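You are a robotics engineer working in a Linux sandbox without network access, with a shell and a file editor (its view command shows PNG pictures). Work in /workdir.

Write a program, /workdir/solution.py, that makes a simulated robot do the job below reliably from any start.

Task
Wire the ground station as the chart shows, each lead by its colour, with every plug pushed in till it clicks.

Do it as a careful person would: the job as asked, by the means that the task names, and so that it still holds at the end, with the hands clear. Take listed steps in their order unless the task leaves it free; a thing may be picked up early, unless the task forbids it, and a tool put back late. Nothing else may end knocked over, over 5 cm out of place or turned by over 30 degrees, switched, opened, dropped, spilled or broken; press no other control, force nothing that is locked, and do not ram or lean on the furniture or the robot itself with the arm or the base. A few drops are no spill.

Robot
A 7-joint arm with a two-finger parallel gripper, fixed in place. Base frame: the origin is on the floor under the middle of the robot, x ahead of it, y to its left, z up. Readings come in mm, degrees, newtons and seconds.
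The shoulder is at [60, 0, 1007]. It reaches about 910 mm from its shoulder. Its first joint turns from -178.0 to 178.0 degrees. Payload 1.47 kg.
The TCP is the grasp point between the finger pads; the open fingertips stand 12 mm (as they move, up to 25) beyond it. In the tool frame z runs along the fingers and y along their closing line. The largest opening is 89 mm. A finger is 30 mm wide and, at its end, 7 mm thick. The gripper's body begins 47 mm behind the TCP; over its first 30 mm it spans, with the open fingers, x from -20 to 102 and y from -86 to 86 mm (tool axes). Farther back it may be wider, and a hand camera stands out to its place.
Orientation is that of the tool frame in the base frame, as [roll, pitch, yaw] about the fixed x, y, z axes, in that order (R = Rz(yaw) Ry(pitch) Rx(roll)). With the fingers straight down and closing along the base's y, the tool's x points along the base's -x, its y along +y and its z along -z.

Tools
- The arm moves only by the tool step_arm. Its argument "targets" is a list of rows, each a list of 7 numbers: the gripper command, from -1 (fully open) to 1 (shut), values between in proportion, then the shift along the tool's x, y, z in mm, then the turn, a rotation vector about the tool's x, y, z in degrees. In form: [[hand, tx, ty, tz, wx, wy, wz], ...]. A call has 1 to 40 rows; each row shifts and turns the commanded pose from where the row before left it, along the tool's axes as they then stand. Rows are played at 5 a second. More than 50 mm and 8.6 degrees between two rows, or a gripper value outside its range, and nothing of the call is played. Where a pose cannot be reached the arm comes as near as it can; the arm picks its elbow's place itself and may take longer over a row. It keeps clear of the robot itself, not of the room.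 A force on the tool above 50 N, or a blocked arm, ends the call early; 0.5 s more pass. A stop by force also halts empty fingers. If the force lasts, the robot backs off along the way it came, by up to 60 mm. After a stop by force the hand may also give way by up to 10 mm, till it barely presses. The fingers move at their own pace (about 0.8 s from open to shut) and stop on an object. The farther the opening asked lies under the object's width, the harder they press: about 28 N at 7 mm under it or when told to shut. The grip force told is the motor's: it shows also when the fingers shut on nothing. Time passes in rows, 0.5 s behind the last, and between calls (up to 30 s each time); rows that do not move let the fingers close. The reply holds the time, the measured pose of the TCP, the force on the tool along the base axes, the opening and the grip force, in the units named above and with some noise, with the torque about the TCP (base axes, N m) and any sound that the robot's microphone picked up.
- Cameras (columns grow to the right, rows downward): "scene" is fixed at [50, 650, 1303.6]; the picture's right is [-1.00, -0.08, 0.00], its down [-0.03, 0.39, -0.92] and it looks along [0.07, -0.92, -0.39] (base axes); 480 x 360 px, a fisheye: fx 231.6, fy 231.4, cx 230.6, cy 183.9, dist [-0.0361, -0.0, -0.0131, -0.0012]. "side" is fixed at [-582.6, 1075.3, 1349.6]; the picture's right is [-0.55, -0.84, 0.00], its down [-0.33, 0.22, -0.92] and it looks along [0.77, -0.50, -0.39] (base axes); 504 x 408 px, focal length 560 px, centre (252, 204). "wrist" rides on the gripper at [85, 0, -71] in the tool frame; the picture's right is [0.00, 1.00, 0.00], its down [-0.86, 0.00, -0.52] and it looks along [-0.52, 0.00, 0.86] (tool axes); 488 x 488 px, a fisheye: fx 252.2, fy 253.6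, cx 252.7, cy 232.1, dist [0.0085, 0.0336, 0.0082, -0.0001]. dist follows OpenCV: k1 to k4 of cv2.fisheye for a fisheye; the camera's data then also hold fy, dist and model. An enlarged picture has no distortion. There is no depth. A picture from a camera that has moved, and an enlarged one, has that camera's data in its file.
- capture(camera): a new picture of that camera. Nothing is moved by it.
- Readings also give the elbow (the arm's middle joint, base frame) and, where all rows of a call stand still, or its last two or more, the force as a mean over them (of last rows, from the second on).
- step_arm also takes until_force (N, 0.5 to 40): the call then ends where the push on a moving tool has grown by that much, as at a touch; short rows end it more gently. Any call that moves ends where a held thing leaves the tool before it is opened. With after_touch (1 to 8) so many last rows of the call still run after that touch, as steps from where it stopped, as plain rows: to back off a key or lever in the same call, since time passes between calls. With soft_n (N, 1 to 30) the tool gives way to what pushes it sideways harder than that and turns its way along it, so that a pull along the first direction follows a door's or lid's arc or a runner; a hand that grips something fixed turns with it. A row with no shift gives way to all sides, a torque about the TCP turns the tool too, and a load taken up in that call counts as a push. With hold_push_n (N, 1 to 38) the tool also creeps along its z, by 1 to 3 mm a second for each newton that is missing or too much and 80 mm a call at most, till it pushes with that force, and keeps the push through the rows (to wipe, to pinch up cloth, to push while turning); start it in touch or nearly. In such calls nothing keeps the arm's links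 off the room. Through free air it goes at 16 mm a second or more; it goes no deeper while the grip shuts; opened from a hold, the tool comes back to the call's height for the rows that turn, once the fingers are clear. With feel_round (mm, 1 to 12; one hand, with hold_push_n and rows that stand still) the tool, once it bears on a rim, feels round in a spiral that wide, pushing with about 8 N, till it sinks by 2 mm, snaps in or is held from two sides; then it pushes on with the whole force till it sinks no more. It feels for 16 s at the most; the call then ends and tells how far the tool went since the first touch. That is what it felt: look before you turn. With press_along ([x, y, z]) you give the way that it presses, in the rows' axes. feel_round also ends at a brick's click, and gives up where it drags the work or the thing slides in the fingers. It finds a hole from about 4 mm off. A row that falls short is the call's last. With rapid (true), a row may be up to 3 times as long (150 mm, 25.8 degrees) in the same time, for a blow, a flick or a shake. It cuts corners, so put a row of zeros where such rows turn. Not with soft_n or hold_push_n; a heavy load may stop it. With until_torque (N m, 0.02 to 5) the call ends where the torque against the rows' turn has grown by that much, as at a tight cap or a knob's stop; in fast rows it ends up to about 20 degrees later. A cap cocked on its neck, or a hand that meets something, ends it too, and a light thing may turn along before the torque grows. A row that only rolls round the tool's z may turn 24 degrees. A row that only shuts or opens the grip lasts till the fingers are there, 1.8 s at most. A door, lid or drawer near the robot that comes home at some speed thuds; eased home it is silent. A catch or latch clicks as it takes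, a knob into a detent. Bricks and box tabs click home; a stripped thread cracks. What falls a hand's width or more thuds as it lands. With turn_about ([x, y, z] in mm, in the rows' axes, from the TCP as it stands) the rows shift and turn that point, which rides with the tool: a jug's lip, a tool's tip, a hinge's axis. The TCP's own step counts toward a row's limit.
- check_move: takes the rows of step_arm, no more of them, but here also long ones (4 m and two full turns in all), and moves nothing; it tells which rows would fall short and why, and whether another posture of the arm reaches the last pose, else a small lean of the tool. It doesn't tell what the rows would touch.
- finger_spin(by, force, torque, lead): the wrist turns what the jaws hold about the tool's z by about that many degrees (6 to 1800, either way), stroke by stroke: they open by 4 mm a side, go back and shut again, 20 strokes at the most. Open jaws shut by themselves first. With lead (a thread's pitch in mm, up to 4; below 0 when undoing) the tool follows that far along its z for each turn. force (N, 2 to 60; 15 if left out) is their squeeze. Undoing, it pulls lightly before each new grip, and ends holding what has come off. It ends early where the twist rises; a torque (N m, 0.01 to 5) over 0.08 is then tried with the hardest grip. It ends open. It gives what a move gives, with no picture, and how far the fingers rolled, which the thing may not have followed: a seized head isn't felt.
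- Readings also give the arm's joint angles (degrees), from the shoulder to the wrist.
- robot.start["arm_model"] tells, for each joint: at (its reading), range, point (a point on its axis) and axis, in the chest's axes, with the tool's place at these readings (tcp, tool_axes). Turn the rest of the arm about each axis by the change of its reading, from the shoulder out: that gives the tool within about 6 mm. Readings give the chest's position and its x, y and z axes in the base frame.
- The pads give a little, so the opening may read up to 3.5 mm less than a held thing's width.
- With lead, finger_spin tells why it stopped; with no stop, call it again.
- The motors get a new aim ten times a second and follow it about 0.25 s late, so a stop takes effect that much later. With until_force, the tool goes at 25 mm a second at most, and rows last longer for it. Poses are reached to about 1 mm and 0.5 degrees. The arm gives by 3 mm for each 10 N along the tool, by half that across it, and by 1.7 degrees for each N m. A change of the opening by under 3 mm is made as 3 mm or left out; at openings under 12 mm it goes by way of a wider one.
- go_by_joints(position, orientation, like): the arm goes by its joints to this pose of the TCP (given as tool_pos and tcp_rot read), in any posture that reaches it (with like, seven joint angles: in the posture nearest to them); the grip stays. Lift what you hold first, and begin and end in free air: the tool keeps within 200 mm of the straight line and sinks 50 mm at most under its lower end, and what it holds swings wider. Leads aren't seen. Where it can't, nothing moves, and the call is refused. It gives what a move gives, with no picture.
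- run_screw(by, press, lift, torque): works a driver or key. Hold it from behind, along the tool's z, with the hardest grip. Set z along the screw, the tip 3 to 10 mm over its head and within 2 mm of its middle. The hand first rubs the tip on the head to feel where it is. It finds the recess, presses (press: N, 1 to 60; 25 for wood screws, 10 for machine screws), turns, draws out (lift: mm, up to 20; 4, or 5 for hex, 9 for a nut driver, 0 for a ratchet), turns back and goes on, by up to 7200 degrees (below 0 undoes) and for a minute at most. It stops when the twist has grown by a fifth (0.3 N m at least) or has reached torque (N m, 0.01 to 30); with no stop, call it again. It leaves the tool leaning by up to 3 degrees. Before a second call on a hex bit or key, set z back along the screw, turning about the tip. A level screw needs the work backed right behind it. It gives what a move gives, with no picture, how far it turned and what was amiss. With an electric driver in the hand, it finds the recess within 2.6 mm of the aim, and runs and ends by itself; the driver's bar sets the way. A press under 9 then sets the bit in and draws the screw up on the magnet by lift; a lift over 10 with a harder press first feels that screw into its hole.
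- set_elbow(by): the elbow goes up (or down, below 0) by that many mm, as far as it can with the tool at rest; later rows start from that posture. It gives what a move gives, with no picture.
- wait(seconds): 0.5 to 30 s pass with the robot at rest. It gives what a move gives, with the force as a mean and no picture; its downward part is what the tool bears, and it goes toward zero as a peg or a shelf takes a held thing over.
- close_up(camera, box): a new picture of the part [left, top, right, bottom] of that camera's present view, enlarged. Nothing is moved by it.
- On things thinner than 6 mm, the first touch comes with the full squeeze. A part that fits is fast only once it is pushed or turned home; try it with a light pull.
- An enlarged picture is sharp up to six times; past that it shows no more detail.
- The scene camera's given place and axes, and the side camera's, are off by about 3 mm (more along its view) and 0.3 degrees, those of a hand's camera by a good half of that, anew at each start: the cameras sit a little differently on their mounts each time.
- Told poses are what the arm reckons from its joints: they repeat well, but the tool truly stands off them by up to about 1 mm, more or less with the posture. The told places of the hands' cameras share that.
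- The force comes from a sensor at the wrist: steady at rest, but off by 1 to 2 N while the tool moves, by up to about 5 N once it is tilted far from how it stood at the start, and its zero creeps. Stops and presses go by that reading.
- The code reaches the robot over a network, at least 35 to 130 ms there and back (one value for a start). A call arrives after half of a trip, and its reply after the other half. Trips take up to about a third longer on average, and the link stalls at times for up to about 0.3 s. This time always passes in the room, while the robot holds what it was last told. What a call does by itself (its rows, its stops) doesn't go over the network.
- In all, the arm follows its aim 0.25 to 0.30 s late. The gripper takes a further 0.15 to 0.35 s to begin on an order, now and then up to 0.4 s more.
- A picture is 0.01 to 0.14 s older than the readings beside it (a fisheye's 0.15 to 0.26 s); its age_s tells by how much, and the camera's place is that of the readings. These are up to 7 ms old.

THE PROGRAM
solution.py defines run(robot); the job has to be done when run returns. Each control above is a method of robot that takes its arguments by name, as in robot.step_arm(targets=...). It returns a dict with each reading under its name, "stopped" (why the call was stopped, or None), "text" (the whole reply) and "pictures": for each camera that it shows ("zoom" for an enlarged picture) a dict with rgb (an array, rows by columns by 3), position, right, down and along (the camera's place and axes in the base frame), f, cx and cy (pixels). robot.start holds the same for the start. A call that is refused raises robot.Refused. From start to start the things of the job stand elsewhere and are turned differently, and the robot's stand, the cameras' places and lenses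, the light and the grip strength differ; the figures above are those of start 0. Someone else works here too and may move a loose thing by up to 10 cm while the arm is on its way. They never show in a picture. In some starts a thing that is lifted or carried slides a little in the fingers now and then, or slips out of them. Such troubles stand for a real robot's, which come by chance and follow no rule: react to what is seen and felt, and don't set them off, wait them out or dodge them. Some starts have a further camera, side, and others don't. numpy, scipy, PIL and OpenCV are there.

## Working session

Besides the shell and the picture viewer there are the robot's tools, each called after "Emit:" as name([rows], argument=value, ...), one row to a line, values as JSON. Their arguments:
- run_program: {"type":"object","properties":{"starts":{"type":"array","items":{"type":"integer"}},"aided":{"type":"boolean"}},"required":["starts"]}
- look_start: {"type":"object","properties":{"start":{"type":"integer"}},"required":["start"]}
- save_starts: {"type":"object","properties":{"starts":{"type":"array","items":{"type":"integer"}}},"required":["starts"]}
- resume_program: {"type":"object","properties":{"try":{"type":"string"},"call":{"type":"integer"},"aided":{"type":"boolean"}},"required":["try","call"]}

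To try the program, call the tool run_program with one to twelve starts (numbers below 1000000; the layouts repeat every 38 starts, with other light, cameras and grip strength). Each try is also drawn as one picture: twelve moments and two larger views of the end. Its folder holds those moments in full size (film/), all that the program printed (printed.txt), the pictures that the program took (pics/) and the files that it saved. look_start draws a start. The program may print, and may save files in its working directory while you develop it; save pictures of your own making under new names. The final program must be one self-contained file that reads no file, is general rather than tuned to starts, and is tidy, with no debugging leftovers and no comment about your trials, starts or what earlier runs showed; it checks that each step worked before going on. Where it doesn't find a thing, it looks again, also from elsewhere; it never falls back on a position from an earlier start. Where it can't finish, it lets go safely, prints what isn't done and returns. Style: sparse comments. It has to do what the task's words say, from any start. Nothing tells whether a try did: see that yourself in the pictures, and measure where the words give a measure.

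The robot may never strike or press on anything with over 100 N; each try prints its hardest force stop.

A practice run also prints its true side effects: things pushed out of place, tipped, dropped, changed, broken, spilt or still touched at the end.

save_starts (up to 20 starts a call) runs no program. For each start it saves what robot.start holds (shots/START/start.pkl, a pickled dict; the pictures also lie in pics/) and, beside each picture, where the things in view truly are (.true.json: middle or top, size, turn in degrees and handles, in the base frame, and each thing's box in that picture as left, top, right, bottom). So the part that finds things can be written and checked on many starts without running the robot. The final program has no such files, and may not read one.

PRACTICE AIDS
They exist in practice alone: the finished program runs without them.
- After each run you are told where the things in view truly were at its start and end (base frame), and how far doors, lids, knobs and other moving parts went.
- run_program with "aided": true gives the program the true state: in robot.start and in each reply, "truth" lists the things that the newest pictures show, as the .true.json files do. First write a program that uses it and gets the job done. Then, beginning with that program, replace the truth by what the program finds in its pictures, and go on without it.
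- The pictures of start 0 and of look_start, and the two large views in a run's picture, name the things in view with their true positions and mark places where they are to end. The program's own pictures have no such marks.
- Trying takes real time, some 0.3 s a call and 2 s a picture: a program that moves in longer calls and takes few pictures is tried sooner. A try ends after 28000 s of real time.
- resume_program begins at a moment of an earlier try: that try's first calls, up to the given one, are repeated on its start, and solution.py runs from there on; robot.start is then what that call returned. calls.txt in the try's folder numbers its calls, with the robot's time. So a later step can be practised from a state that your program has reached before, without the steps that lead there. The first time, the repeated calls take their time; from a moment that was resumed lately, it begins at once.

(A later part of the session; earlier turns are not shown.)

```bash
cd /workdir && cat src/d_calib.py src/e_leads.py src/f_fit.py src/g_chart.py
```

```text
def socket_points():
    return np.stack([SOCKET_X, np.zeros(8), np.full(8, SOCKET_Z)], 1)


def ring_map(view, frame, xs, zs):
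    """How much each place of the panels' plane looks like a light ring round a dark hole."""
    plane = grid(xs, zs)
    points = frame.to_base(np.insert(plane, 1, 0.0, axis=-1))
    light = np.log(view.sample(points).mean(-1) + 20.0)
    radius = np.linalg.norm(grid(np.arange(-24, 25), np.arange(-24, 25)), axis=-1) * (xs[1] - xs[0])
    hole, ring, rim = (cv2.filter2D(light, -1, np.float32(band / band.sum()))
                       for band in (radius < 2.3, (radius > 4.0) & (radius < 6.3), (radius > 8.2) & (radius < 10.5)))
    template = cv2.GaussianBlur(np.float32(((radius > 3.0) & (radius < 7.0)) - 0.5 * (radius <= 3.0)), (0, 0), 1.6)
    match = cv2.matchTemplate(cv2.copyMakeBorder(light, *[19] * 4, cv2.BORDER_REPLICATE), template[5:-5, 5:-5],
                              cv2.TM_CCOEFF_NORMED)
    seen = cv2.erode(np.uint8(view.sees(points)), np.ones((37, 37), np.uint8))
    return np.maximum(match, 0) * ramp(ring - hole, 0.0, 0.1) * ramp(ring - rim, -0.03, 0.03) * seen


def peak(values, row, column):
    """Fractional place of a local maximum."""
    patch = values[row - 1:row + 2, column - 1:column + 2]
    shift = [(line[0] - line[2]) / (2 * min(line[0] - 2 * line[1] + line[2], -1e-6))
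             for line in (patch[:, 1], patch[1])]
    return np.array([row, column]) + np.clip(shift, -1, 1)


def snap_to_rings(views, frame):
    """Shifts and turns a rough frame till its sockets fall on the rings that the views show."""
    xs, zs = np.arange(-340, 320, 0.5), np.arange(730, 850, 0.5)
    moves = np.stack(np.meshgrid(np.arange(-36, 37, 2.0), np.arange(-36, 37, 2.0), np.arange(-7, 7.1, 0.5)), -1)
    moves = moves.reshape(-1, 3)
    angle = np.radians(moves[:, 2:])
    x, y = moves[:, :1] + SOCKET_X * np.cos(angle), moves[:, 1:2] + SOCKET_X * np.sin(angle)
    total = 0.0
    for view in views:
        rings = cv2.GaussianBlur(cv2.dilate(ring_map(view, frame, xs, zs) ** 3, np.ones((17, 11))), (0, 0), 4.0)
        eye = frame.from_base(view.pos)
        share = -eye[1] / (y - eye[1])
        column = np.clip((eye[0] + share * (x - eye[0]) - xs[0]) * 2, 0, len(xs) - 1).astype(int)
        row = np.clip((eye[2] + share * (SOCKET_Z - eye[2]) - zs[0]) * 2, 0, len(zs) - 1).astype(int)
        total = total + rings[row, column].sum(1)
    move = moves[total.argmax()]
    return Frame(frame.to_base([*move[:2], 0.0]), frame.yaw + move[2])


def sight_rings(views, frame, sockets, within):
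    """Pixels of these sockets in each view, which may be off by that many mm as a whole."""
    span = np.arange(-within - 13, within + 13.1, 0.5)
    offsets = grid(span, span)
    sightings = []
    for view in views:
        maps = [ring_map(view, frame, SOCKET_X[socket] + span, SOCKET_Z + span) for socket in sockets]
        votes = cv2.GaussianBlur(sum(cv2.dilate(rings, np.ones((5, 5))) ** 2 for rings in maps), (0, 0), 2.0)
        shift = offsets.reshape(-1, 2)[(votes * (np.linalg.norm(offsets, axis=-1) < within)).argmax()]
        near = np.linalg.norm(offsets - shift, axis=-1) < 3.5
        for socket, rings in zip(sockets, maps):
            row, column = np.unravel_index((rings * near).argmax(), rings.shape)
            if rings[row, column] > 0.5 and rings[row - 2:row + 3, column - 2:column + 3].min() > 0.2:
                up, along = span[0] + peak(rings, row, column) / 2
                pixel = view.project(frame.to_base([SOCKET_X[socket] + along, 0.0, SOCKET_Z + up]))
                sightings.append((view, socket, pixel))
    return sightings


def fit_station(views, start, sockets, mount, offset, slack):
    """Fits the station's frame and the camera's mount to the empty sockets in the views.

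    slack tells how far the origin, the yaw and the mount may be off. Also returns the sockets that agree."""
    def apply(values):
        for view in views:
            view.set_mount(mount + values[4:], offset)
        return Frame(start.origin + values[:3], start.yaw + values[3])

    def misses(values):
        places = apply(values).to_base(socket_points())
        errors = [view.project(places[socket]) - pixel for view, socket, pixel in sightings]
        return np.concatenate([np.ravel(errors) / 0.5, values / slack])

    values = np.zeros(10)
    for within in (13.0, 5.0, 2.0):
        sightings = sight_rings(views, apply(values), sockets, within)
        fit = least_squares(misses, values, loss="soft_l1", f_scale=1.5)
        values = fit.x
    errors = np.linalg.norm(fit.fun[:-10].reshape(-1, 2), axis=1)
    note("rings", [(s[1], round(e / 2, 1)) for s, e in zip(sightings, errors)], values[:4])  # dev
    return apply(values), mount + values[4:], {sighting[1] for sighting, error in zip(sightings, errors) if error < 2.5}


COLOURS = {"red": (0.96, 0.39, 0.36), "yellow": (1.07, 0.94, 0.32),
           "green": (0.36, 0.78, 0.43), "blue": (0.35, 0.54, 0.99)}
PLUG_Z = TABLE + 6.5
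PLUG_HALF = 14.5
CORD_Z = TABLE + 2.0
MAP_X, MAP_Y = np.arange(-700.0, 701.0), np.arange(-330.0, 201.0)

Plug = namedtuple("Plug", "middle yaw cord seen")


def shares(colours):
    """For each lead, how much of its colour is in these values, which are relative to the bench's white."""
    chroma = colours - colours.mean(-1, keepdims=True)
    strength = np.linalg.norm(chroma, axis=-1) + 1e-6
    result = {}
    for name, colour in COLOURS.items():
        tint = np.float32(colour) - np.float32(colour).mean()
        along = chroma @ tint / np.linalg.norm(tint)
        result[name] = np.float32(along / np.linalg.norm(tint) * ramp(along / strength, 0.87, 0.95))
    return result


def behind_station(eye, points):
    """Which points of the station frame are hidden from the eye by the units or their board."""
    hidden = np.zeros(points.shape[:-1], bool)
    for half, top in ((BOARD_HALF + 3, TABLE + 16), (BOARD_HALF - 13, 845)):
        for z in np.linspace(TABLE, top, 5):
            at = points + (eye - points) * np.maximum((z - points[..., 2:]) / (eye[2] - points[..., 2:]), 0)
            hidden |= (np.abs(at[..., 0]) < half) & (at[..., 1] > -1.5)
    return hidden


def thick(mask, width):
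    disc = cv2.getStructuringElement(cv2.MORPH_ELLIPSE, (width, width))
    return cv2.morphologyEx(np.uint8(mask), cv2.MORPH_OPEN, disc) > 0


def clearance(mask):
    """How far each cell lies outside the mask; below zero inside it."""
    outer, inner = (np.minimum(cv2.distanceTransform(np.uint8(part), cv2.DIST_L2, 5), 200) for part in (~mask, mask))
    return outer - inner


def from_board(points):
    return np.hypot(np.maximum(np.abs(points[..., 0]) - BOARD_HALF, 0), np.minimum(points[..., 1], 0))


def paint(views, frame, points):
    """The colours at these points of the station frame, each from the nearest view; black where none sees it."""
    colours, nearest = np.zeros(points.shape, np.float32), np.full(points.shape[:2], np.inf)
    for view in views:
        eye = frame.from_base(view.pos)
        distance = np.linalg.norm(points - eye, axis=-1)
        use = view.sees(frame.to_base(points)) & ~behind_station(eye, points) & (distance < nearest)
        colours[use], nearest[use] = view.sample(frame.to_base(points))[use] / view.white(), distance[use]
    return colours


class Bench:
    """The bench as the views show it: maps in the station frame, a millimetre to a cell.

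    share has the leads as they appear on the bench's plane; lies has them where they are, for wired ones hang higher."""

    def __init__(self, views, frame, wired, edge=None, xs=MAP_X, ys=MAP_Y):
        self.cells, self.wired = grid(xs, ys), wired
        colours = paint(views, frame, at_height(self.cells, TABLE + 5))
        self.light, self.share = colours.max(-1), shares(colours)
        self.edge = edge or self.front_edge()
        self.inside = np.float32(self.cells[..., 1] - self.edge[0] - self.edge[1] * self.cells[..., 0])
        off_board = from_board(self.cells) > 8
        solid = thick((self.light > 0) & (self.light < 0.38), 9) & (self.inside > 8) & off_board
        self.lies, self.tops = {}, {"solid": np.float32(solid * (TABLE + 40))}
        for colour in COLOURS:
            height = self.cord_height(colour, self.cells)
            self.lies[colour] = self.share[colour].copy()
            for part in ndimage.find_objects(np.uint8(height > TABLE + 5)):
                points = np.dstack([self.cells[part], np.maximum(height[part], TABLE + 5)])
                self.lies[colour][part] = shares(paint(views, frame, points))[colour]
            there = (self.lies[colour] > 0.3) & off_board
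            self.tops[colour] = np.float32(there * (height + 2 + 9 * thick(there, 9)))

    def read(self, layer, xy, order=1):
        xy = np.asarray(xy, float) - self.cells[0, 0]
        return ndimage.map_coordinates(layer, [xy[..., 1], xy[..., 0]], order=order)

    def others(self, colour):
        return np.max([value for name, value in self.share.items() if name != colour], 0)

    def sockets_of(self, colour):
        return [socket for socket in self.wired if self.wired[socket] == colour]

    def cord_height(self, colour, points):
        """A cord leaves its socket level and sags to the bench."""
        height = np.full(points.shape[:-1], CORD_Z)
        for socket in self.sockets_of(colour):
            height = np.maximum(height, SOCKET_Z - np.sum((points - [SOCKET_X[socket], 0]) ** 2, -1) / 830)
        return height

    def front_edge(self):
        """Offset and slope of the line where the bench ends."""
        xs = np.arange(-480, 481, 12.0)
        lines = grid(np.arange(-300, -90, 2.0), np.arange(-0.3, 0.3, 0.005)).reshape(-1, 2)
        on_line = np.stack(np.broadcast_arrays(xs, lines[:, :1] + lines[:, 1:] * xs), -1)
        step = self.read(self.light, on_line + [0, 4]) - self.read(self.light, on_line - [0, 4])
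        score = (np.clip(step, -0.25, 0.25) * (self.read(self.light, on_line - [0, 6], 0) > 0)).mean(1)
        note("  edge", lines[score.argmax()] * [1, 100], score.max())  # dev
        return tuple(lines[score.argmax()]) if score.max() > 0.07 else (-260.0, 0.0)

    def follow(self, colour, start, direction):
        """Points of a cord, 5 mm apart, from the start onwards; it may pass under other leads."""
        own = np.minimum(self.lies[colour], 0.8)
        trail = cv2.GaussianBlur(np.maximum(own, 0.35 * np.minimum(self.others(colour), 0.8)), (0, 0), 1.2)
        turns, ahead = np.arange(-36, 37, 3.0), np.array([5.0, 9.0, 13.0, 18.0])
        path, last_seen = [np.asarray(start, float)], 0
        while len(path) < 110 and len(path) - last_seen < 12:
            rays = path[-1] + unit(direction + turns).T[:, None] * ahead[:, None]
            best = (self.read(trail, rays).mean(1) - 0.002 * np.abs(turns)).argmax()
            direction += turns[best]
            path.append(rays[best, 0])
            if self.read(own, path[-1:])[0] > 0.25:
                last_seen = len(path)
        return np.array(path[:max(last_seen, 1)])

    def to_socket(self, colour, cord):
        """The cord, led on to its socket if its other end is wired."""
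        for socket in self.sockets_of(colour):
            boot = np.array([SOCKET_X[socket], -42.0])
            cord = np.vstack([cord[:np.linalg.norm(cord - boot, axis=1).argmin() + 1], boot, boot * [1, 0]])
        return cord

    def plugs(self, colour):
        """The loose plugs of that colour, the plainest first."""
        own = np.minimum(self.share[colour] / 0.7, 1)
        covered = np.maximum(own, 0.6 * (self.others(colour) > 0.25))
        smooth = cv2.GaussianBlur(own, (0, 0), 4.0) * (clearance(thick(own > 0.4, 27)) > 8)
        rows, columns = np.nonzero((smooth > 0.5) & (smooth >= cv2.dilate(smooth, np.ones((15, 15)))))
        body, boot = grid(np.arange(-12, 13, 3), [-4, 0, 4]), grid([-19, -23, -27, -32], [0])
        flanks, front = grid(np.arange(-12, 13, 4), [-10.5, 10.5]), grid([19, 22], [-4, 0, 4])
        neck = grid([-22, -27], [-7, 7])

        def best(middles, yaws):
            axes = np.stack([unit(yaws).T, unit(yaws + 90).T], 1)

            def mean(layer, part):
                return self.read(layer, middles[:, None, None] + part.reshape(-1, 2) @ axes).mean(-1)

            score = (0.75 * mean(covered, body) + 0.25 * mean(covered, boot) - 0.6 * mean(own, flanks)
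                     - 0.3 * mean(own, front) - 0.3 * mean(own, neck))
            i, j = np.unravel_index(score.argmax(), score.shape)
            return score[i, j], middles[i], yaws[j]

        found = []
        for middle in self.cells[rows, columns][np.argsort(-smooth[rows, columns])[:25]]:
            _, middle, yaw = best(middle + grid(*[np.arange(-10, 11, 2.5)] * 2).reshape(-1, 2), np.arange(0, 360, 10.0))
            near = middle + grid(*[np.arange(-2, 2.1, 1)] * 2).reshape(-1, 2)
            found.append(best(near, yaw + np.arange(-8, 9, 2.0)))
        plugs = []
        seated = [(SOCKET_X[socket], -12) for socket in self.sockets_of(colour)]
        for score, middle, yaw in sorted(found, key=lambda place: -place[0]):
            if score < 0.68 or any(np.linalg.norm(middle - at) < 30 for at in seated + [p.middle for p in plugs]):
                continue
            cord = self.follow(colour, middle - 20 * unit(yaw), yaw + 180)
            note("  plug", colour, round(float(score), 2), middle, wrap(yaw), len(cord) * 5, cord[-1])  # dev
            if np.linalg.norm(cord - middle, axis=1).max() > 90:
                plugs.append(Plug(middle, yaw, self.to_socket(colour, cord), True))
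        return plugs

    def cord_end(self, colour, socket):
        """Where the unseen plug of a half wired lead should be, as a list of one or none."""
        cord = max((self.follow(colour, [SOCKET_X[socket] + x, -35], -90) for x in (-8, 0, 8)), key=len)
        if len(cord) < 9:
            return []
        yaw = heading(cord[-1] - cord[-4])
        return [Plug(cord[-1] + 20 * unit(yaw), yaw, self.to_socket(colour, cord[::-1]), False)]

    def round_about(self, colour, point, yaw):
        """The tops of whatever else lies round a point of a lead that runs that way."""
        offsets = grid(*[np.arange(-32, 33)] * 2).reshape(-1, 2)
        aside = np.abs(offsets @ unit(yaw + 90)) > 13
        tops = np.max([self.read(top, point + offsets, 0) * (aside | (name != colour)) for name, top in self.tops.items()], 0)
        return np.column_stack([point + offsets, tops])[tops > 0]


def plug_axes(yaw, pitch):
    return Rotation.from_euler("yz", [pitch, yaw], degrees=True).as_matrix()


def plug_parts(width):
    """Corners of a plug's body, boot and pin; x runs from the body's middle towards the pin."""
    corners = np.array([[a * p, b * q] for p, q in ((1, 0.72), (0.72, 1)) for a in (-1, 1) for b in (-1, 1)])

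    def stack(*rings):
        return np.concatenate([np.insert(corners * radius, 0, x, axis=1) for x, radius in rings])

    return [stack((PLUG_HALF, width), (-11.5, width), (-PLUG_HALF, 4.5)), stack((-PLUG_HALF, 3.7), (-25, 2.6)),
            stack((PLUG_HALF, 3.2), (PLUG_HALF + 14, 3.2))]


def outside(corners, pixels):
    """Roughly how far the pixels lie outside the hull of these corners."""
    hull = corners[cv2.convexHull(np.float32(corners), returnPoints=False)[:, 0]]
    sides = np.roll(hull, -1, 0) - hull
    normals = sides[:, ::-1] * [1, -1] / (np.linalg.norm(sides, axis=1, keepdims=True) + 1e-9)
    return (pixels @ normals.T - np.sum(hull * normals, 1)).max(1)


def fit_plug(views, frame, colour, guess, slack):
    """Fits [x, y, z, yaw, pitch] of a plug's body to its outline in the views. Also returns the misfit, 0 to 1."""
    start, slack = np.array([*guess, 6.6]), np.array([*slack, 0.5])

    def outlines(view, values):
        axes = plug_axes(*values[3:5])
        return [view.project(frame.to_base(values[:3] + part @ axes.T)) for part in plug_parts(values[5])]

    def evidence(view, share, values, blur):
        scale = view.focal[0] / np.linalg.norm(frame.to_base(values[:3]) - view.pos)
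        body, boot, pin = outlines(view, values)
        margin, step = (2 + 3 * blur) * scale, max(0.6 * blur * scale, 1)
        low = np.maximum(np.vstack([body, boot]).min(0) - margin, 0)
        high = np.minimum(np.vstack([body, boot]).max(0) + margin, np.array(view.rgb.shape[1::-1]) - 1)
        pixels = grid(np.arange(low[0], high[0], step), np.arange(low[1], high[1], step)).reshape(-1, 2)
        own = cv2.GaussianBlur(ramp(share[colour], 0.15, 0.55), (0, 0), 0.8 * blur * scale)
        hidden = np.max([value for name, value in share.items() if name != colour], 0) > 0.25
        hidden = cv2.dilate(np.uint8(hidden), np.ones((int(scale) + 1,) * 2))
        columns, rows = np.rint(pixels).astype(int).T
        keep = (hidden[rows, columns] == 0) & (outside(pin, pixels) > 0.5 * scale) & (outside(body, pixels) < margin)
        return pixels[keep], own[rows, columns][keep], 0.47 * blur * scale

    def misses(values):
        errors = []
        for view, (pixels, own, soft) in zip(views, targets):
            body, boot, _ = outlines(view, values)
            depth = np.minimum(outside(body, pixels), outside(boot, pixels))
            errors.append((0.5 - 0.5 * np.tanh(depth / soft / 2) - own) * 60 / np.sqrt(len(own)))
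        return np.concatenate([*errors, (values - start) / slack])

    colours, values = [shares(view.rgb / view.white()) for view in views], start
    for blur in (3.0, 1.2, 0.6):
        targets = [evidence(view, share, values, blur) for view, share in zip(views, colours)]
        if min(len(own) for _, own, _ in targets) < 40:
            return start[:5], 1.0
        fit = least_squares(lambda change: misses(values + change - 10), np.full(6, 10.0), diff_step=0.01, max_nfev=12)
        values = values + fit.x - 10
    return values[:5], float(np.sqrt(np.sum(fit.fun[:-6] ** 2) / len(views)) / 60)


def chart_plane(step):
    """Points of the plane behind the station where the chart leans."""
    across, up = np.moveaxis(grid(np.arange(-480, 330, step), np.arange(-110, 150, step)), -1, 0)
    return np.stack([across, 405 + 0.545 * up, 883 + 0.839 * up], -1)


def read_chart(view, frame):
    """For each colour, the two sockets that the chart joins with it, counted from the left; or None."""
    points = frame.to_base(chart_plane(1.0))
    dots = []
    for colour, share in shares(view.sample(points) / view.white()).items():
        share = cv2.GaussianBlur(share * view.sees(points), (0, 0), 1.0)
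        labels, count = ndimage.label(share > 0.25)
        depth = ndimage.distance_transform_edt(labels > 0)
        pieces = np.arange(count + 1)
        is_line = ndimage.sum(labels > 0, labels, pieces) > 9 * ndimage.maximum(depth, labels, pieces) ** 2 + 60
        weight = cv2.GaussianBlur(np.float32(share * is_line[labels]), (0, 0), 4.5)
        for _ in range(2):
            row, column = np.unravel_index(weight.argmax(), weight.shape)
            if weight[row, column] < 0.15:
                return None
            dots.append((column, row, colour))
            cv2.circle(weight, (int(column), int(row)), 20, 0.0, -1)
    columns, rows, colours = zip(*sorted(dots))
    note("chart", sorted((int(c), int(r), n) for c, r, n in dots))  # dev
    if np.diff(columns).min() < 12 or np.abs(np.polyval(np.polyfit(columns, rows, 1), columns) - rows).max() > 9:
        return None
    return {colour: [socket for socket in range(8) if colours[socket] == colour] for colour in COLOURS}
```

```bash
cd /workdir && cat src/h_grasp.py src/i_plan.py; cat devhead.py build.py
```

```text
OPENING = 20.0
GRIP_BEHIND = 4.5
LEANS = sorted(((roll, pitch) for roll in (0, -8, 8, -15, 15, -22, 22) for pitch in (0, -8, -15, -24)),
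               key=lambda lean: np.hypot(*lean))


def hand_points():
    """The skin of the nearly shut gripper and of its camera, in the tool's axes."""
    heights = np.array([0, 9, 18, 26, 33, 40, 47, 56, 62, 68, 80, 100])
    halves = np.interp(heights, [0, 18, 33, 47, 56, 68], [17, 24, 24.5, 30, 39.5, 62])
    fingers = [(x * (15 if height < 50 else 20), y * half, FINGERTIP - height)
               for height, half in zip(heights, halves) for x in (-1, 0, 1) for y in (-1, -0.5, 0, 0.5, 1)]
    camera = [(x, y, FINGERTIP - height) for x in (45, 75, 102) for y in (-45, 0, 45) for height in (72, 100)]
    return np.array(fingers + camera)


def hand_is_clear(pose, wired):
    x, y, z = (pose[:3] + hand_points() @ tool_axes(*pose[3:]).T).T
    blocks = [(left, right, 0, top) for left, right, top, _ in UNITS] + [(-BOARD_HALF, BOARD_HALF, 0, TABLE + 15)]
    blocks += [(SOCKET_X[socket] - 7, SOCKET_X[socket] + 7, -45, SOCKET_Z + 7) for socket in wired]
    return not any(np.any((x > left - 3) & (x < right + 3) & (y > front - 3) & (z < top + 3))
                   for left, right, front, top in blocks)


class Grasp:
    """The fingers on a point of a lead's axis, which lies that deep between their tips."""

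    def __init__(self, point, yaw, roll=0.0, pitch=0.0, tops=np.zeros((0, 3)), deepest=4.8):
        """The fingertips stop short of the bench and of these tops of other things."""
        self.point, self.yaw, self.roll, self.pitch, self.firm = point, yaw, roll, pitch, False
        axes = tool_axes(yaw, roll, pitch)
        along, across, ahead = ((tops - point) @ axes).T
        in_the_way = (np.abs(along) < 16.5) & (np.abs(across) < OPENING / 2 + 8.5 - 0.4 * np.minimum(ahead, 0))
        to_bench = (point[2] - TABLE - 0.5 - np.abs(axes[2, :2]) @ [15, OPENING / 2 + 7]) / -axes[2, 2]
        self.depth = min(deepest, to_bench, *np.sort(ahead[in_the_way])[4:5] - 1)

    def pose(self, point, yaw, roll=0.0, nod=0.0):
        """The tool's pose that puts the held point there."""
        angles = [yaw, roll, self.pitch + nod]
        return np.array([*(point - (FINGERTIP - self.depth) * tool_axes(*angles)[:, 2]), *angles])

    def taking(self, short=0.0):
        along = tool_axes(self.yaw, self.roll, self.pitch)[:, 2]
        return self.pose(self.point - short * along, self.yaw, self.roll)

    def held_point(self, pose):
        return pose[:3] + (FINGERTIP - self.depth) * tool_axes(*pose[3:])[:, 2]


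def find_grasp(arm, wired, point, yaw, tops=np.zeros((0, 3)), deepest=4.8):
    """The most upright grasp on a lead at that point, or None. A firm one would serve to plug in."""
    grasps = []
    for facing in (yaw, yaw + 180):
        for roll, pitch in LEANS:
            grasp = Grasp(point, facing, roll, pitch, tops, deepest)
            if grasp.depth > -0.8 and arm.reaches(grasp.taking()) and hand_is_clear(grasp.taking(), wired):
                grasp.firm = facing == yaw and grasp.depth > 1.2 and pitch > -20
                grasps.append(grasp)
                break
    return max(grasps, key=lambda grasp: (grasp.firm, round(grasp.depth)), default=None)


def grasp_plug(arm, bench, colour, middle, yaw):
    """None where something lies on the plug; the grasp is not firm where the plug lies tilted on a cord."""
    point = middle - GRIP_BEHIND * unit(yaw)
    tops = bench.round_about(colour, point, yaw)
    along, across = ((tops[:, :2] - middle) @ turn("z", yaw)[:2, :2]).T
    if np.sum((np.abs(along) < 11) & (np.abs(across) < 4)) > 12:
        return None
    grasp = find_grasp(arm, bench.wired, at_height(point, PLUG_Z), yaw, tops)
    if grasp and all(np.sum((np.abs(along) < 16) & (np.abs(across - side) < 3)) > 6 for side in (-8, 8)):
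        grasp.firm = False
    return grasp


def grasp_cord(arm, bench, colour, point, yaw):
    if bench.read(bench.lies[colour], [point])[0] < 0.3:
        return None
    tops = bench.round_about(colour, point, yaw)
    return find_grasp(arm, bench.wired, at_height(point, bench.cord_height(colour, point)), yaw, tops, 16.0)


LANE_Y = -80.0
LINK = 15.0
SHIFT_LIFT = 22.0
MOVES = np.array([length * unit(way) for length in (20, 40, 60, 85, 115, 150) for way in range(0, 360, 20)]).repeat(5, 0)
TURNS = np.resize([-40.0, -20.0, 0.0, 20.0, 40.0], len(MOVES))

Step = namedtuple("Step", "colour socket side plug first")
Shift = namedtuple("Shift", "score step grasp plug place yaw")


def is_short(sockets):
    return np.ptp(SOCKET_X[sockets]) < 150


def from_loop(points, sockets):
    """How far these points are from where a lead will hang between its sockets."""
    left, right = SOCKET_X[sockets]
    bow = unit(np.linspace(0, 180, 50)).T * [(right - left) / 2, -58 if is_short(sockets) else -74]
    loop = np.vstack([bow + [(left + right) / 2, -60], grid([left, right], np.arange(-50, 1, 10)).reshape(-1, 2)])
    return KDTree(loop).query(points)[0]


def next_for(colour, sockets, plugs, wired):
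    """Which plug of a lead goes in next: the inner one, unless that would shove a short lead a long way."""
    sides = {socket: side for socket, side in zip(sockets, (-1, 1)) if socket not in wired}
    if len(sides) == 1:
        return Step(colour, *sides.popitem(), plugs[0], False)
    steps = []
    for plug, other in zip(plugs, plugs[::-1]):
        far_end = plug.cord[-1] if plug is other else other.middle
        side = 1 if plug.middle[0] > far_end[0] else -1
        steps.append(Step(colour, sockets[side > 0], side, plug, True))
    return max(steps, key=lambda step: is_short(sockets) * step.side * (SOCKET_X[step.socket] - step.plug.middle[0])
               - abs(SOCKET_X[step.socket]))


def burden(step, sockets, plugs):
    """How much that step would get in the way. A lead is finished once begun, and short ones arch over the rest."""
    if not step.first:
        return -6.0
    gaps = [from_loop(plug.middle, sockets) for colour in plugs if colour != step.colour for plug in plugs[colour]]
    return sum(ramp(45.0 - gap, 0.0, 30.0) for gap in gaps) - 4.0 * is_short(sockets)


def lasting_room(points, step, chart, long_loops=True):
    """How well the step's plug will lie at these points, given the panels and the leads that may go in before it."""
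    room = np.interp(from_board(points), [0, 31, 50, 72], [-50, -4, 10, 28])
    if is_short(chart[step.colour]) or not step.first:
        return room
    x, y = np.moveaxis(points, -1, 0)
    for colour, sockets in chart.items():
        left, right = SOCKET_X[sockets]
        if is_short(sockets):
            room = np.minimum(room, np.maximum(x - right - 5 if right < SOCKET_X[step.socket] else left - 5 - x, -125 - y))
        elif long_loops and colour != step.colour:
            room = np.minimum(room, from_loop(points, sockets) - 10)
    return room


def chain_of(plug):
    """The lead as a chain of equal links, from that plug's face onwards."""
    points = np.vstack([plug.middle + PLUG_HALF * unit(plug.yaw), plug.cord])
    run = np.concatenate([[0], np.cumsum(np.linalg.norm(np.diff(points, axis=0), axis=1))])
    return np.stack([np.interp(np.linspace(0, run[-1], round(run[-1] / LINK) + 1), run, line) for line in points.T], 1)


def trail(chain, drag, stiffness, moves, turns, steps=6):
    """Where a chain comes to lie for each move and turn of its first point: it slides and bends as little as it can."""
    links = np.tile(np.diff(chain @ [1, 1j]), (len(moves), 1))
    count, step = links.shape[1], (moves @ [1, 1j])[:, None] / steps
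    load = np.cumsum(drag[:0:-1])[::-1]
    bends = np.eye(count) - np.eye(count, k=-1)
    for _ in range(steps if count else 0):
        sliding = (links[:, :, None] * links.conj()[:, None]).real * np.minimum.outer(load, load)
        pull = -load * (1j * links * step.conj()).real
        pull[:, 0] += stiffness[0] * np.radians(turns) / steps
        swing = np.linalg.solve(sliding + bends.T @ (stiffness[:-1, None] * bends), pull[..., None])
        links = links * np.exp(1j * swing[..., 0])
    points = np.cumsum(np.hstack([step * steps, links]), 1)
    return chain[0] + np.stack([points.real, points.imag], -1)


def dragged(chain, held, moves, turns, anchored):
    """Where a whole lead comes to lie when it is moved by its point of that number."""
    drag, stiffness = np.ones(len(chain)), np.full(len(chain), 1e6)
    drag[:3], drag[-3:] = 8.0, 1e3 if anchored else 8.0
    stiffness[:3] = stiffness[-3:] = stiffness[max(held - 1, 0):held + 2] = 3e7
    before, after = (trail(chain[part], drag[part], stiffness[part], moves, turns)
                     for part in (slice(held, None, -1), slice(held, None)))
    return np.concatenate([before[:, :0:-1], after], 1)


class Shifter:
    """Works out how to move a lead so that the plug of a step comes to lie in the open and nothing nears the edge.

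    tried lists where that plug lay and where the lead was gripped in earlier attempts; shun is a plug to make way for."""

    def __init__(self, arm, bench, chart, step, plugs, tried, shun=None):
        self.arm, self.bench, self.step, self.plugs, self.tried, self.shun = arm, bench, step, plugs, tried, shun
        self.chain = chain_of(step.plug)
        there = {name: top > 0 for name, top in bench.tops.items() if name != step.colour}
        self.solid, self.free = clearance(there["solid"]), clearance(np.any(list(there.values()), 0))
        self.barred = clearance(np.any([there[name] for name in there if name == "solid" or bench.sockets_of(name)], 0))
        reach = 690 - np.linalg.norm(bench.cells - arm.shoulder()[:2], axis=-1)
        self.room = np.minimum.reduce([bench.inside - 6, reach, self.free, lasting_room(bench.cells, step, chart)])

    def grasps(self):
        """Yields the grasps that there are on the lead, each with its plug if it is on one."""
        arm, bench, colour, chain = self.arm, self.bench, self.step.colour, self.chain
        found = [(grasp_plug(arm, bench, colour, *plug[:2]), plug) for plug in self.plugs[colour] if plug.seen]
        for i in range(4, len(chain) - (4 if self.step.first else 8), 1 + (len(chain) > 24)):
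            found.append((grasp_cord(arm, bench, colour, chain[i], heading(chain[i - 1] - chain[i + 1])), None))
        for grasp, plug in found:
            if grasp and bench.read(bench.inside, [grasp.point[:2]])[0] > 0:
                if np.linalg.norm(chain - grasp.point[:2], axis=1).min() < LINK:
                    yield grasp, plug

    def worth(self, chains, held):
        """How good it would be to have the lead lie like each of these chains."""
        read, inside, step, last = self.bench.read, self.bench.inside, self.step, len(self.chain) - 1

        def lack(values, wanted):
            return np.maximum(wanted - values.min(1), 0)

        def from_point(lines, point):
            return np.linalg.norm(lines - point, axis=-1)

        plug, loose = chains[:, :3], chains if step.first else chains[:, :-3]
        score = read(self.room, plug).min(1) - 0.08 * from_point(plug[:, 1], [SOCKET_X[step.socket], LANE_Y])
        score -= 0.5 * np.maximum(60 - from_board(chains[:, 3:12]), 0).mean(1)
        score -= lack(from_board(loose), 8) + lack(read(self.solid, loose), 14)
        score -= (0.7 if step.first else 0.15) * lack(read(inside, chains), 22)
        if step.first:
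            score -= 0.15 * np.clip(chains[:, -2, 1] + 85, 0, 70)
        else:
            score -= 6 * from_point(chains[:, -1], self.chain[-1])
        # A plug near the fingers is lifted with them, and its cord may then spring straight.
        link = (chains[:, min(held + 1, last)] - chains[:, max(held - 1, 0)]) / 2
        for end in (0, last) if step.first else (0,):
            sprung = chains[:, held] + (end - held) * link if abs(end - held) < 11 else chains[:, end]
            score -= 2 * lack(read(inside, np.stack([chains[:, end], chains[:, abs(end - 2)], sprung], 1)), 25)
        swept = np.concatenate([self.chain + share * (chains - self.chain) for share in (0.25, 0.5, 0.75)], 1)
        for other in (other for colour in self.plugs if colour != step.colour for other in self.plugs[colour]):
            weight, gap = (3.0, 34) if other is self.shun else (0.5, 24)
            score -= weight * lack(from_point(chains, other.middle), gap) + 0.5 * lack(from_point(swept, other.middle), 16)
        for place, _ in self.tried:
            score -= 0.4 * lack(from_point(plug[:, 1:2], place), 30)
        links = np.diff(chains @ [1, 1j])
        return score - np.maximum(np.abs(np.angle(links[:, 1:] / links[:, :-1], deg=True)).max(1) - 28, 0)

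    def shifts(self, grasp, plug):
        """The best moves with this grasp that the hand can make."""
        arm, read, point, wired = self.arm, self.bench.read, grasp.point[:2], self.bench.wired
        held = np.linalg.norm(self.chain - point, axis=1).argmin()
        chains = dragged(self.chain, held, MOVES, TURNS, not self.step.first)
        ways = point + MOVES[:, None] * np.linspace(0.3, 1, 8)[:, None]
        in_vain = sum(np.linalg.norm(place - self.step.plug.middle) < 15 and np.linalg.norm(gripped - point) < 25
                      for place, gripped in self.tried)
        scores = (self.worth(chains, held) - 0.03 * np.linalg.norm(MOVES, axis=1) - 0.04 * np.abs(TURNS)
                  - 1.5 * np.maximum(20 - read(self.barred, ways).min(1), 0)
                  - 0.5 * np.maximum(16 - read(self.free, ways[:, -1]), 0)
                  - 0.15 * held - 2 * max(1 - grasp.depth, 0) - 3 * (plug is None) - 20 * in_vain)
        shifts = []
        for i in np.argsort(-scores)[:200]:
            poses = [grasp.pose(grasp.point + [*share * MOVES[i], SHIFT_LIFT * (share < 1)], grasp.yaw + share * TURNS[i],
                                (1 - share) * grasp.roll) for share in (0.25, 0.5, 0.75, 1.0)]
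            if all(arm.reaches(pose) and hand_is_clear(pose, wired) for pose in poses):
                later = find_grasp(arm, wired, at_height(chains[i, 1], PLUG_Z), heading(chains[i, 0] - chains[i, 2]))
                score = scores[i] + 8 * bool(later and later.firm)
                shifts.append(Shift(score, self.step, grasp, plug, point + MOVES[i], grasp.yaw + TURNS[i]))
                FORESEEN[id(shifts[-1].place)] = chains[i], self.chain, shifts[-1].place  # dev
                if len(shifts) > 11:
                    break
        return shifts

    def best_shift(self):
        shifts = [shift for grasp, plug in self.grasps() for shift in self.shifts(grasp, plug)]
        return max(shifts, key=lambda shift: shift.score, default=None)

import pickle
LOG=open('log.txt','w');KEPT=[]
def _fmt(x):
    if isinstance(x,np.ndarray): return np.round(x.astype(float),1).tolist()
    if isinstance(x,(float,np.floating)): return round(float(x),2)
    if isinstance(x,np.generic): return x.item()
    if isinstance(x,(list,tuple)): return [_fmt(v) for v in x]
    return x
def note(*a): print(*[_fmt(x) for x in a],file=LOG,flush=True)
def note_reply(arm):
    s=arm.state
    h=[l for l in s['text'].splitlines() if l.startswith('heard')]
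    if s['stopped'] or h or 'out of reach' in s['text']: note('   !',s['time_s'],str(s['stopped'])[:90],h,[l for l in s['text'].splitlines() if 'out of reach' in l]+[s['joint angles']] if 'out of reach' in s['text'] else '',arm.pose(),s['grip_width'])
def _pack(v):
    d=dict(v.__dict__);d['rgb']=cv2.imencode('.png',np.uint8(v.rgb))[1];return d
def keep(tag,views,job,**more):
    a=job.arm;g=job.held
    KEPT.append(dict(tag=tag,views=[_pack(v) for v in views],F=(a.frame.origin,a.frame.yaw),wired=dict(job.wired),t=a.state['time_s'],pose=a.pose(),grasp=g and dict(g.__dict__),**more))
def dump(job):
    pickle.dump(KEPT,open('kept.pkl','wb'));note('end',job.wired,job.arm.state['time_s'])
    json.dump({'F':[job.arm.frame.origin.tolist(),job.arm.frame.yaw]},open('frame.json','w'))
import json
FORESEEN={}
import sys,glob
src=''.join(open(f).read() for f in sorted(glob.glob('/workdir/src/[a-y]_*.py')))
if 'final' in sys.argv: src=''.join(l for l in src.splitlines(True) if not l.rstrip().endswith('# dev'))
else: src+=open('/workdir/devhead.py').read()
compile(src,'solution.py','exec');open('/workdir/solution.py','w').write(src)
```

```bash
cd /workdir && cat src/j_job.py
```

```text
TRAVEL_Z = 885.0
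CARRY_Z = 815.0


class Job:
    def __init__(self, robot):
        self.arm = Arm(robot)
        self.chart, self.wired = None, {}
        self.tried = {colour: [] for colour in COLOURS}
        self.calibrated, self.doubtful = False, None
        self.held, self.resting_place = None, None

    def empty_sockets(self):
        return [socket for socket in range(8) if socket not in self.wired]

    def search_room(self):
        """Yields rough frames of the station: from where the hand is, then from further places."""
        arm = self.arm
        views = [arm.look()]
        offset = arm.measured()[0] - SHOULDER
        for swing in (None, 0, -45, 45):
            if swing is not None:
                arm.frame = Frame([*SHOULDER[:2], 0.0], heading(offset) + swing - 90)
                if not arm.upright([0, 380, 1150, 90, 0, -20]):
                    continue
                views = views[1 if swing == 0 else 0:] + [arm.look()]
            frame, score = locate_station(views)
            note("locate", round(score, 2), frame and frame.origin, frame and frame.yaw)  # dev
            if score > 0.22:
                yield frame

    def find_station(self):
        """Finds the station by its sockets. The first time this also tells how the camera sits on the gripper."""
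        arm, sockets = self.arm, self.empty_sockets()
        for rough in self.search_room():
            arm.frame = rough
            arm.upright(arm.camera_pose(0, -50, 1130, 90))
            arm.fingers(OPENING)
            views = [arm.look_from(x, -130, 965, yaw) for x, yaw in ((30, 15), (280, 15), (-30, 165), (-290, 165))]
            if self.calibrated:
                slack, needed = [50, 50, 1.0, 3] + [0.01] * 6, (len(sockets) + 1) // 2
            else:
                arm.offset = np.mean([view.told_offset for view in views], 0)
                slack, needed = [50, 50, 1.0, 10] + [2.5] * 3 + [0.3] * 3, 5
            start = snap_to_rings(views, rough) if sockets else rough
            frame, mount, seen = fit_station(views, start, sockets or range(8), arm.mount, arm.offset, slack)
            if len(seen) >= needed:
                arm.frame, arm.mount, self.calibrated = frame, mount, True
                note("frame", frame.origin, frame.yaw, "shoulder", arm.shoulder())  # dev
                return
        raise Trouble("the station was not found")

    def study_chart(self):
        arm = self.arm
        sides = (1, -1) if arm.shoulder()[0] > -75 else (-1, 1)
        for y, z in ((-20, 1130), (60, 1180)):
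            for side in sides:
                arm.go(arm.camera_pose(-75 + 90 * side, y, z, 90 - 90 * side, 35 * side), rest=2)
                self.chart = (read_chart(arm.look_closely(chart_plane(20)[2:-2, 5:-7]), arm.frame)
                              or read_chart(arm.look(), arm.frame))
                if self.chart:
                    return
        raise Trouble("the chart could not be read")

    def view_socket(self, socket, other_side=False):
        """Goes to where the camera looks at the socket from the front and above."""
        arm, x = self.arm, SOCKET_X[socket]
        side = 1 if (arm.outward([x, -120]) < 90) != other_side else -1
        arm.travel(arm.camera_pose(x + 50 * side, -120, 956, 90 - 75 * side))

    def sight_socket(self, socket):
        """Corrects the station's frame by the socket and its neighbours; tells whether the station had kept its place."""
        arm = self.arm
        sockets = [near for near in self.empty_sockets() if abs(SOCKET_X[near] - SOCKET_X[socket]) < 110]
        for other_side in (False, True):
            self.view_socket(socket, other_side)
            frame, _, seen = fit_station([arm.look()], arm.frame, sockets, arm.mount, arm.offset,
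                                         [20, 20, 0.01, 0.5] + [0.01] * 6)
            if socket in seen:
                moved = np.linalg.norm((frame.to_base(socket_points()) - arm.frame.to_base(socket_points()))[socket])
                arm.frame = frame
                return moved < 5
        arm.travel(arm.camera_pose(0, -50, 1130, 90, 0, -20))
        self.find_station()
        return False

    def survey(self, further=False):
        arm, views = self.arm, []
        y, z = (-120, 1100) if further else (-80, 1040)
        for x in sorted((-340, 0, 340), key=lambda x: x * -np.sign(arm.pose()[0])):
            poses = [arm.camera_pose(x, y, z, 90, 0, pitch) for pitch in (-20, -10, 0)]
            arm.travel(next((pose for pose in poses if arm.stretch(pose) > 290), poses[-1]))
            views.append(arm.look())
        keep("survey", views, self)  # dev
        return Bench(views, arm.frame, self.wired)

    def loose_plugs(self, bench):
        plugs = {}
        for colour, sockets in self.chart.items():
            taken = [socket for socket in sockets if socket in self.wired]
            found = bench.plugs(colour)[:2 - len(taken)] if len(taken) < 2 else []
            plugs[colour] = bench.cord_end(colour, taken[0]) if len(taken) == 1 and not found else found
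        return plugs

    def choose(self, bench, steps, plugs):
        """The next step, and its plug's grasp; None in place of that where the plug has to be moved first."""
        options = []
        for step in steps:
            tried = self.tried[step.colour]
            grasp = grasp_plug(self.arm, bench, step.colour, *step.plug[:2]) if step.plug.seen else None
            effort = 0.0 if grasp and grasp.firm else 0.7 if grasp else 1.2
            cost = burden(step, self.chart[step.colour], plugs) + effort + 4.0 * (len(tried) // 8)
            in_vain = sum(np.linalg.norm(place - step.plug.middle) < 12 for place, _ in tried)
            note("  option", step.colour, step.socket, round(cost, 1), grasp and (grasp.firm, grasp.roll, grasp.pitch, round(grasp.depth, 1)))  # dev
            options.append((cost, step, grasp if effort == 0 and in_vain % 3 < 2 else None))
        if not options:
            raise Trouble("no loose plug is in sight")
        return min(options, key=lambda option: option[0])[1:]

    def best_shift(self, bench, plugs, step, shun=None):
        return Shifter(self.arm, bench, self.chart, step, plugs, self.tried[step.colour], shun).best_shift()

    def shift_before(self, bench, steps, plugs, step):
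        """A shift that frees a plug which this step would shut in, or None."""
        short = is_short(self.chart[step.colour])
        for other in steps:
            if other is step or not other.first or is_short(self.chart[other.colour]):
                continue
            cramped = lasting_room(chain_of(other.plug)[:3], other, self.chart, not short).min() < 6
            if cramped and len(self.tried[other.colour]) < (2 if short else 5):
                shift = self.best_shift(bench, plugs, other)
                if shift and (shift.score > 0 or not short):
                    return shift
        return None

    def shift_for(self, bench, steps, plugs, step):
        """A shift that frees the step's plug: of its own lead, else of one that lies by it."""
        shifts = [self.best_shift(bench, plugs, step)]
        if not shifts[0] or shifts[0].score < -20:
            shifts += [self.best_shift(bench, plugs, other, step.plug) for other in steps if other is not step
                       and np.linalg.norm(chain_of(other.plug) - step.plug.middle, axis=1).min() < 28]
        if not any(shifts):
            self.tried[step.colour] += [(step.plug.middle, step.plug.middle)] * 2
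            raise Trouble(f"there is no getting at the {step.colour} lead")
        return max(filter(None, shifts), key=lambda shift: shift.score)

    def examine(self, bench, colour, plug, facing):
        """Looks closely at a plug from above, and returns its grasp or None."""
        arm = self.arm
        arm.travel(arm.camera_pose(*(plug.middle - 10 * unit(facing)), TRAVEL_Z + 71, facing))
        view = arm.look_closely(at_height(plug.middle + grid([-45, 45], [-45, 45]), PLUG_Z))
        fit, misfit = fit_plug([view], arm.frame, colour, [*plug.middle, PLUG_Z, plug.yaw, 0], [10, 10, 0.3, 10, 0.5])
        note("fit", colour, fit, round(misfit, 2))  # dev
        keep("examine", [view], self)  # dev
        if misfit > 0.25:
            raise Trouble(f"the {colour} plug is not where it was seen")
        near = Bench([view], arm.frame, self.wired, bench.edge, *(fit[:2, None].round() + np.arange(-45.0, 46.0)))
        return grasp_plug(arm, near, colour, fit[:2], fit[3])

    def take(self, colour, grasp, widths):
        arm, above = self.arm, grasp.taking(80)
        arm.fingers(OPENING)
        arm.travel(np.array([*above[:2], max(above[2], TRAVEL_Z), *above[3:]]))
        arm.go(above)
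        stopped = arm.move(grasp.taking(12), grasp.taking(), pace=4, until_force=5, rest=2)
        if stopped and np.linalg.norm(arm.pose()[:3] - grasp.taking()[:3]) > 2.0:
            raise Trouble(f"the fingers met something beside the {colour} lead")
        arm.fingers(0)
        note("took", colour, grasp.taking(), round(grasp.depth, 1), arm.width(), arm.force())  # dev
        if not widths[0] < arm.width() < widths[1]:
            raise Trouble(f"the fingers shut on {arm.width():.0f} mm instead of the {colour} lead")
        self.held, self.resting_place = grasp, (grasp.point[:2], grasp.yaw, grasp.roll)

    def lay_down(self, place, yaw, roll=0.0):
        arm, grasp = self.arm, self.held
        height = grasp.held_point(arm.pose())[2]
        arm.go(grasp.pose(at_height(place, max(height, grasp.point[2] + SHIFT_LIFT)), yaw, roll), pace=15, until_force=10)
        arm.move(grasp.pose(at_height(place, grasp.point[2] + 1), yaw, roll), pace=4, until_force=4)
        self.let_go()

    def let_go(self):
        arm, self.held = self.arm, None
        arm.fingers(max(OPENING, arm.width() + 4) if arm.grip == 1.0 else OPENING)
        pose = arm.pose()
        if pose[2] < TRAVEL_Z - 5:
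            along = tool_axes(*pose[3:])[:, 2]
            arm.go([*(pose[:3] + along * (TRAVEL_Z - pose[2]) / along[2] - [0, 3, 0]), *pose[3:]], pace=20)

    def withdraw(self):
        """Puts down what the fingers hold and brings the hand up."""
        try:
            if self.held and self.arm.holds():
                self.lay_down(*self.resting_place)
        except Trouble as trouble:
            print(trouble)
        try:
            self.let_go()
        except Trouble as trouble:
            print(trouble)

    def move_lead(self, bench, shift):
        _, step, grasp, plug, place, yaw = shift
        colour = step.colour
        self.tried[colour].append((step.plug.middle, grasp.point[:2]))
        note("shift", colour, "plug" if plug else "cord", round(shift.score, 1), grasp.point, place, yaw - grasp.yaw)  # dev
        keep("foreseen", [], self, chain=FORESEEN[id(place)][0], before=FORESEEN[id(place)][1], point=grasp.point, place=place, colour=colour, turn=yaw - grasp.yaw)  # dev
        if plug:
            grasp = self.examine(bench, colour, plug, grasp.yaw)
            if not grasp:
                raise Trouble(f"there is no getting at the {colour} plug")
            yaw += 180 * round((grasp.yaw - shift.grasp.yaw) / 180)
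        self.take(colour, grasp, (1.5, 19))
        self.arm.go(grasp.taking(SHIFT_LIFT), pace=10)
        self.lay_down(place, yaw)

    def carry(self, step):
        """Brings the held plug before its socket."""
        arm, grasp, x = self.arm, self.held, SOCKET_X[step.socket]
        lifted = grasp.taking((CARRY_Z - grasp.point[2]) / np.cos(np.radians(np.hypot(grasp.roll, grasp.pitch))))
        path = [lifted]
        if step.first:
            stage = np.array([x + (56 * step.side if is_short(self.chart[step.colour]) else 0), LANE_Y])
            if step.side * (stage[0] - grasp.point[0]) > 0:
                path.append(grasp.pose(at_height(stage, CARRY_Z), 90 - 90 * step.side))
                self.resting_place = (stage, 90 - 90 * step.side)
        arm.go(*path, grasp.pose([x, -56, CARRY_Z], 90), pace=20, until_force=12)
        arm.go(grasp.pose([x, -42, SOCKET_Z], 90), pace=5, until_force=8, rest=3)
        note("carried", arm.width(), arm.force())  # dev
        if not 11.5 < arm.width() < 15.5:
            raise Trouble(f"the {step.colour} plug slipped in the fingers")

    def push_home(self, socket, ahead):
        """Pushes the held plug in from that far before home, rocking it and giving way sideways, till it clicks."""
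        arm, grasp = self.arm, self.held
        home = np.array([SOCKET_X[socket], -PLUG_HALF - GRIP_BEHIND, SOCKET_Z])
        zero, drift, flex, push, felt, arm.sounds = arm.force(), np.zeros(3), 0.0, 0.0, False, ""
        rocking = np.array([[0, 0, 0, 0, 0, 2], [0, 0, 0, 2, 0, 0], [0, 0, 0, 0, 0, -2], [0, 0, 0, -2, 0, 0]])
        while ahead < 20 and push < 26 and "snap" not in arm.sounds:
            pose = grasp.pose(home + drift + [0, ahead, 0.25 * flex], 90, nod=-0.18 * flex)
            stopped = arm.move(*(pose + rocking if push > 3.5 else []), pose, pace=3, rest=2)
            force, offset = arm.force() - zero, grasp.held_point(arm.pose()) - home
            push = -force[1]
            note(" push", ahead, offset, force, arm.sounds)  # dev
            if stopped or offset[1] > 4:
                break
            if felt and push > 12 and offset[1] < -8:
                break
            if not felt and push > 7 and offset[1] < 0.28 * push - 10.5:
                arm.play([[1.0] + [0.0] * 6] * 10, hold_push_n=9, feel_round=5,
                         press_along=tool_axes(*pose[3:])[1].tolist())
                arm.aim, felt = arm.measured(), True
                offset = grasp.held_point(arm.pose()) - home
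                note(" felt", offset, arm.force() - zero, arm.state["stopped"])  # dev
                drift, ahead, flex = offset * [1, 0, 1], offset[1], 0.0
                continue
            drift += [0.25, 0.0, 0.15] * force * (push > 2)
            ahead += 2
            flex = max(ahead - offset[1] - 1, 0) * (push > 2)
        arm.move(grasp.pose(home + drift + [0, min(offset[1], 1.0) - 0.5, 0], 90), pace=3)
        return "snap" in arm.sounds

    def plug_in(self, colour, socket, gap=15.0):
        """Pushes the held plug home and lets go. One that neither clicks nor holds is drawn back."""
        arm, grasp, self.doubtful = self.arm, self.held, (colour, socket)
        if not self.push_home(socket, -gap):
            point = grasp.held_point(arm.pose())
            held_back = arm.move(grasp.pose([point[0], -45, point[2]], 90), pace=3, until_force=15)
            if not (held_back and arm.holds() and point[1] > -PLUG_HALF - GRIP_BEHIND - 3):
                arm.go(grasp.pose([point[0], -50, CARRY_Z], 90), pace=10)
                raise Trouble(f"the {colour} plug did not click into socket {socket + 1}")
        self.wired[socket], self.doubtful, self.tried[colour] = colour, None, []
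        self.let_go()

    def next_step(self, further):
        bench = self.survey(further)
        plugs = self.loose_plugs(bench)
        steps = [next_for(colour, self.chart[colour], plugs[colour], self.wired) for colour in plugs if plugs[colour]]
        step, grasp = self.choose(bench, steps, plugs)
        note("step", step.colour, step.socket, self.arm.state["time_s"], self.arm.state["joint angles"])  # dev
        shift = self.shift_before(bench, steps, plugs, step) if step.first else None
        if shift or not grasp:
            self.move_lead(bench, shift or self.shift_for(bench, steps, plugs, step))
            return
        self.tried[step.colour].append((step.plug.middle, grasp.point[:2]))
        if not self.sight_socket(step.socket):
            raise Trouble("the station has moved")
        grasp = self.examine(bench, step.colour, step.plug, grasp.yaw)
        if grasp and grasp.firm:
            self.take(step.colour, grasp, (11.5, 15.5))
            self.carry(step)
            self.plug_in(step.colour, step.socket)
        else:
            if grasp:
                self.tried[step.colour].pop()
            self.move_lead(bench, self.shift_for(bench, steps, plugs, step))

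    def check(self, colour, socket):
        """Tells whether a plug that has clicked is still home. One that sticks halfway is pushed in again."""
        arm, middle = self.arm, np.array([SOCKET_X[socket], -PLUG_HALF, SOCKET_Z])
        self.view_socket(socket)
        view = arm.look_closely(middle + at_height(grid([-35, 35], [-45, 15]), 0))
        fit, misfit = fit_plug([view], arm.frame, colour, [*middle, 90, 0], [10, 10, 0.1, 1, 0.2])
        note("check", socket, fit - [*middle, 90, 0], round(misfit, 2))  # dev
        keep("inspect", [view], self)  # dev
        there, gap = misfit < 0.25 and abs(fit[0] - middle[0]) < 5, middle[1] - fit[1]
        if there and gap < 4.5 and socket in self.wired:
            return True
        self.wired.pop(socket, None)
        if there:
            grasp = Grasp(middle - [0, GRIP_BEHIND + gap, 0], 90)
            self.take(colour, grasp, (11.5, 15.5))
            grasp.point, self.resting_place = at_height(grasp.point[:2], PLUG_Z), ([middle[0], LANE_Y], 90)
            self.plug_in(colour, socket, gap)
        return False

    def work(self):
        self.find_station()
        self.study_chart()
        troubles = 0
        for _ in range(45):
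            try:
                doubtful, self.doubtful = self.doubtful, None
                if doubtful:
                    self.check(*doubtful)
                if self.empty_sockets():
                    self.next_step(troubles % 3 == 2)
                elif all(self.check(colour, socket) for socket, colour in sorted(self.wired.items())):
                    return
                troubles = 0
            except Trouble as trouble:
                print(trouble)
                note("TROUBLE", trouble)  # dev
                self.withdraw()
                troubles += 1
                if troubles > 11:
                    break
        raise Trouble("giving up")


def run(robot):
    job = Job(robot)
    try:
        job.work()
    except (Trouble, robot.Refused) as trouble:
        print(trouble)
    finally:  # dev
        dump(job)  # dev
    job.withdraw()
    if job.empty_sockets():
        print("Not done: no plug has clicked into sockets", [socket + 1 for socket in job.empty_sockets()])
    else:
        print("All eight plugs have clicked home.")
```

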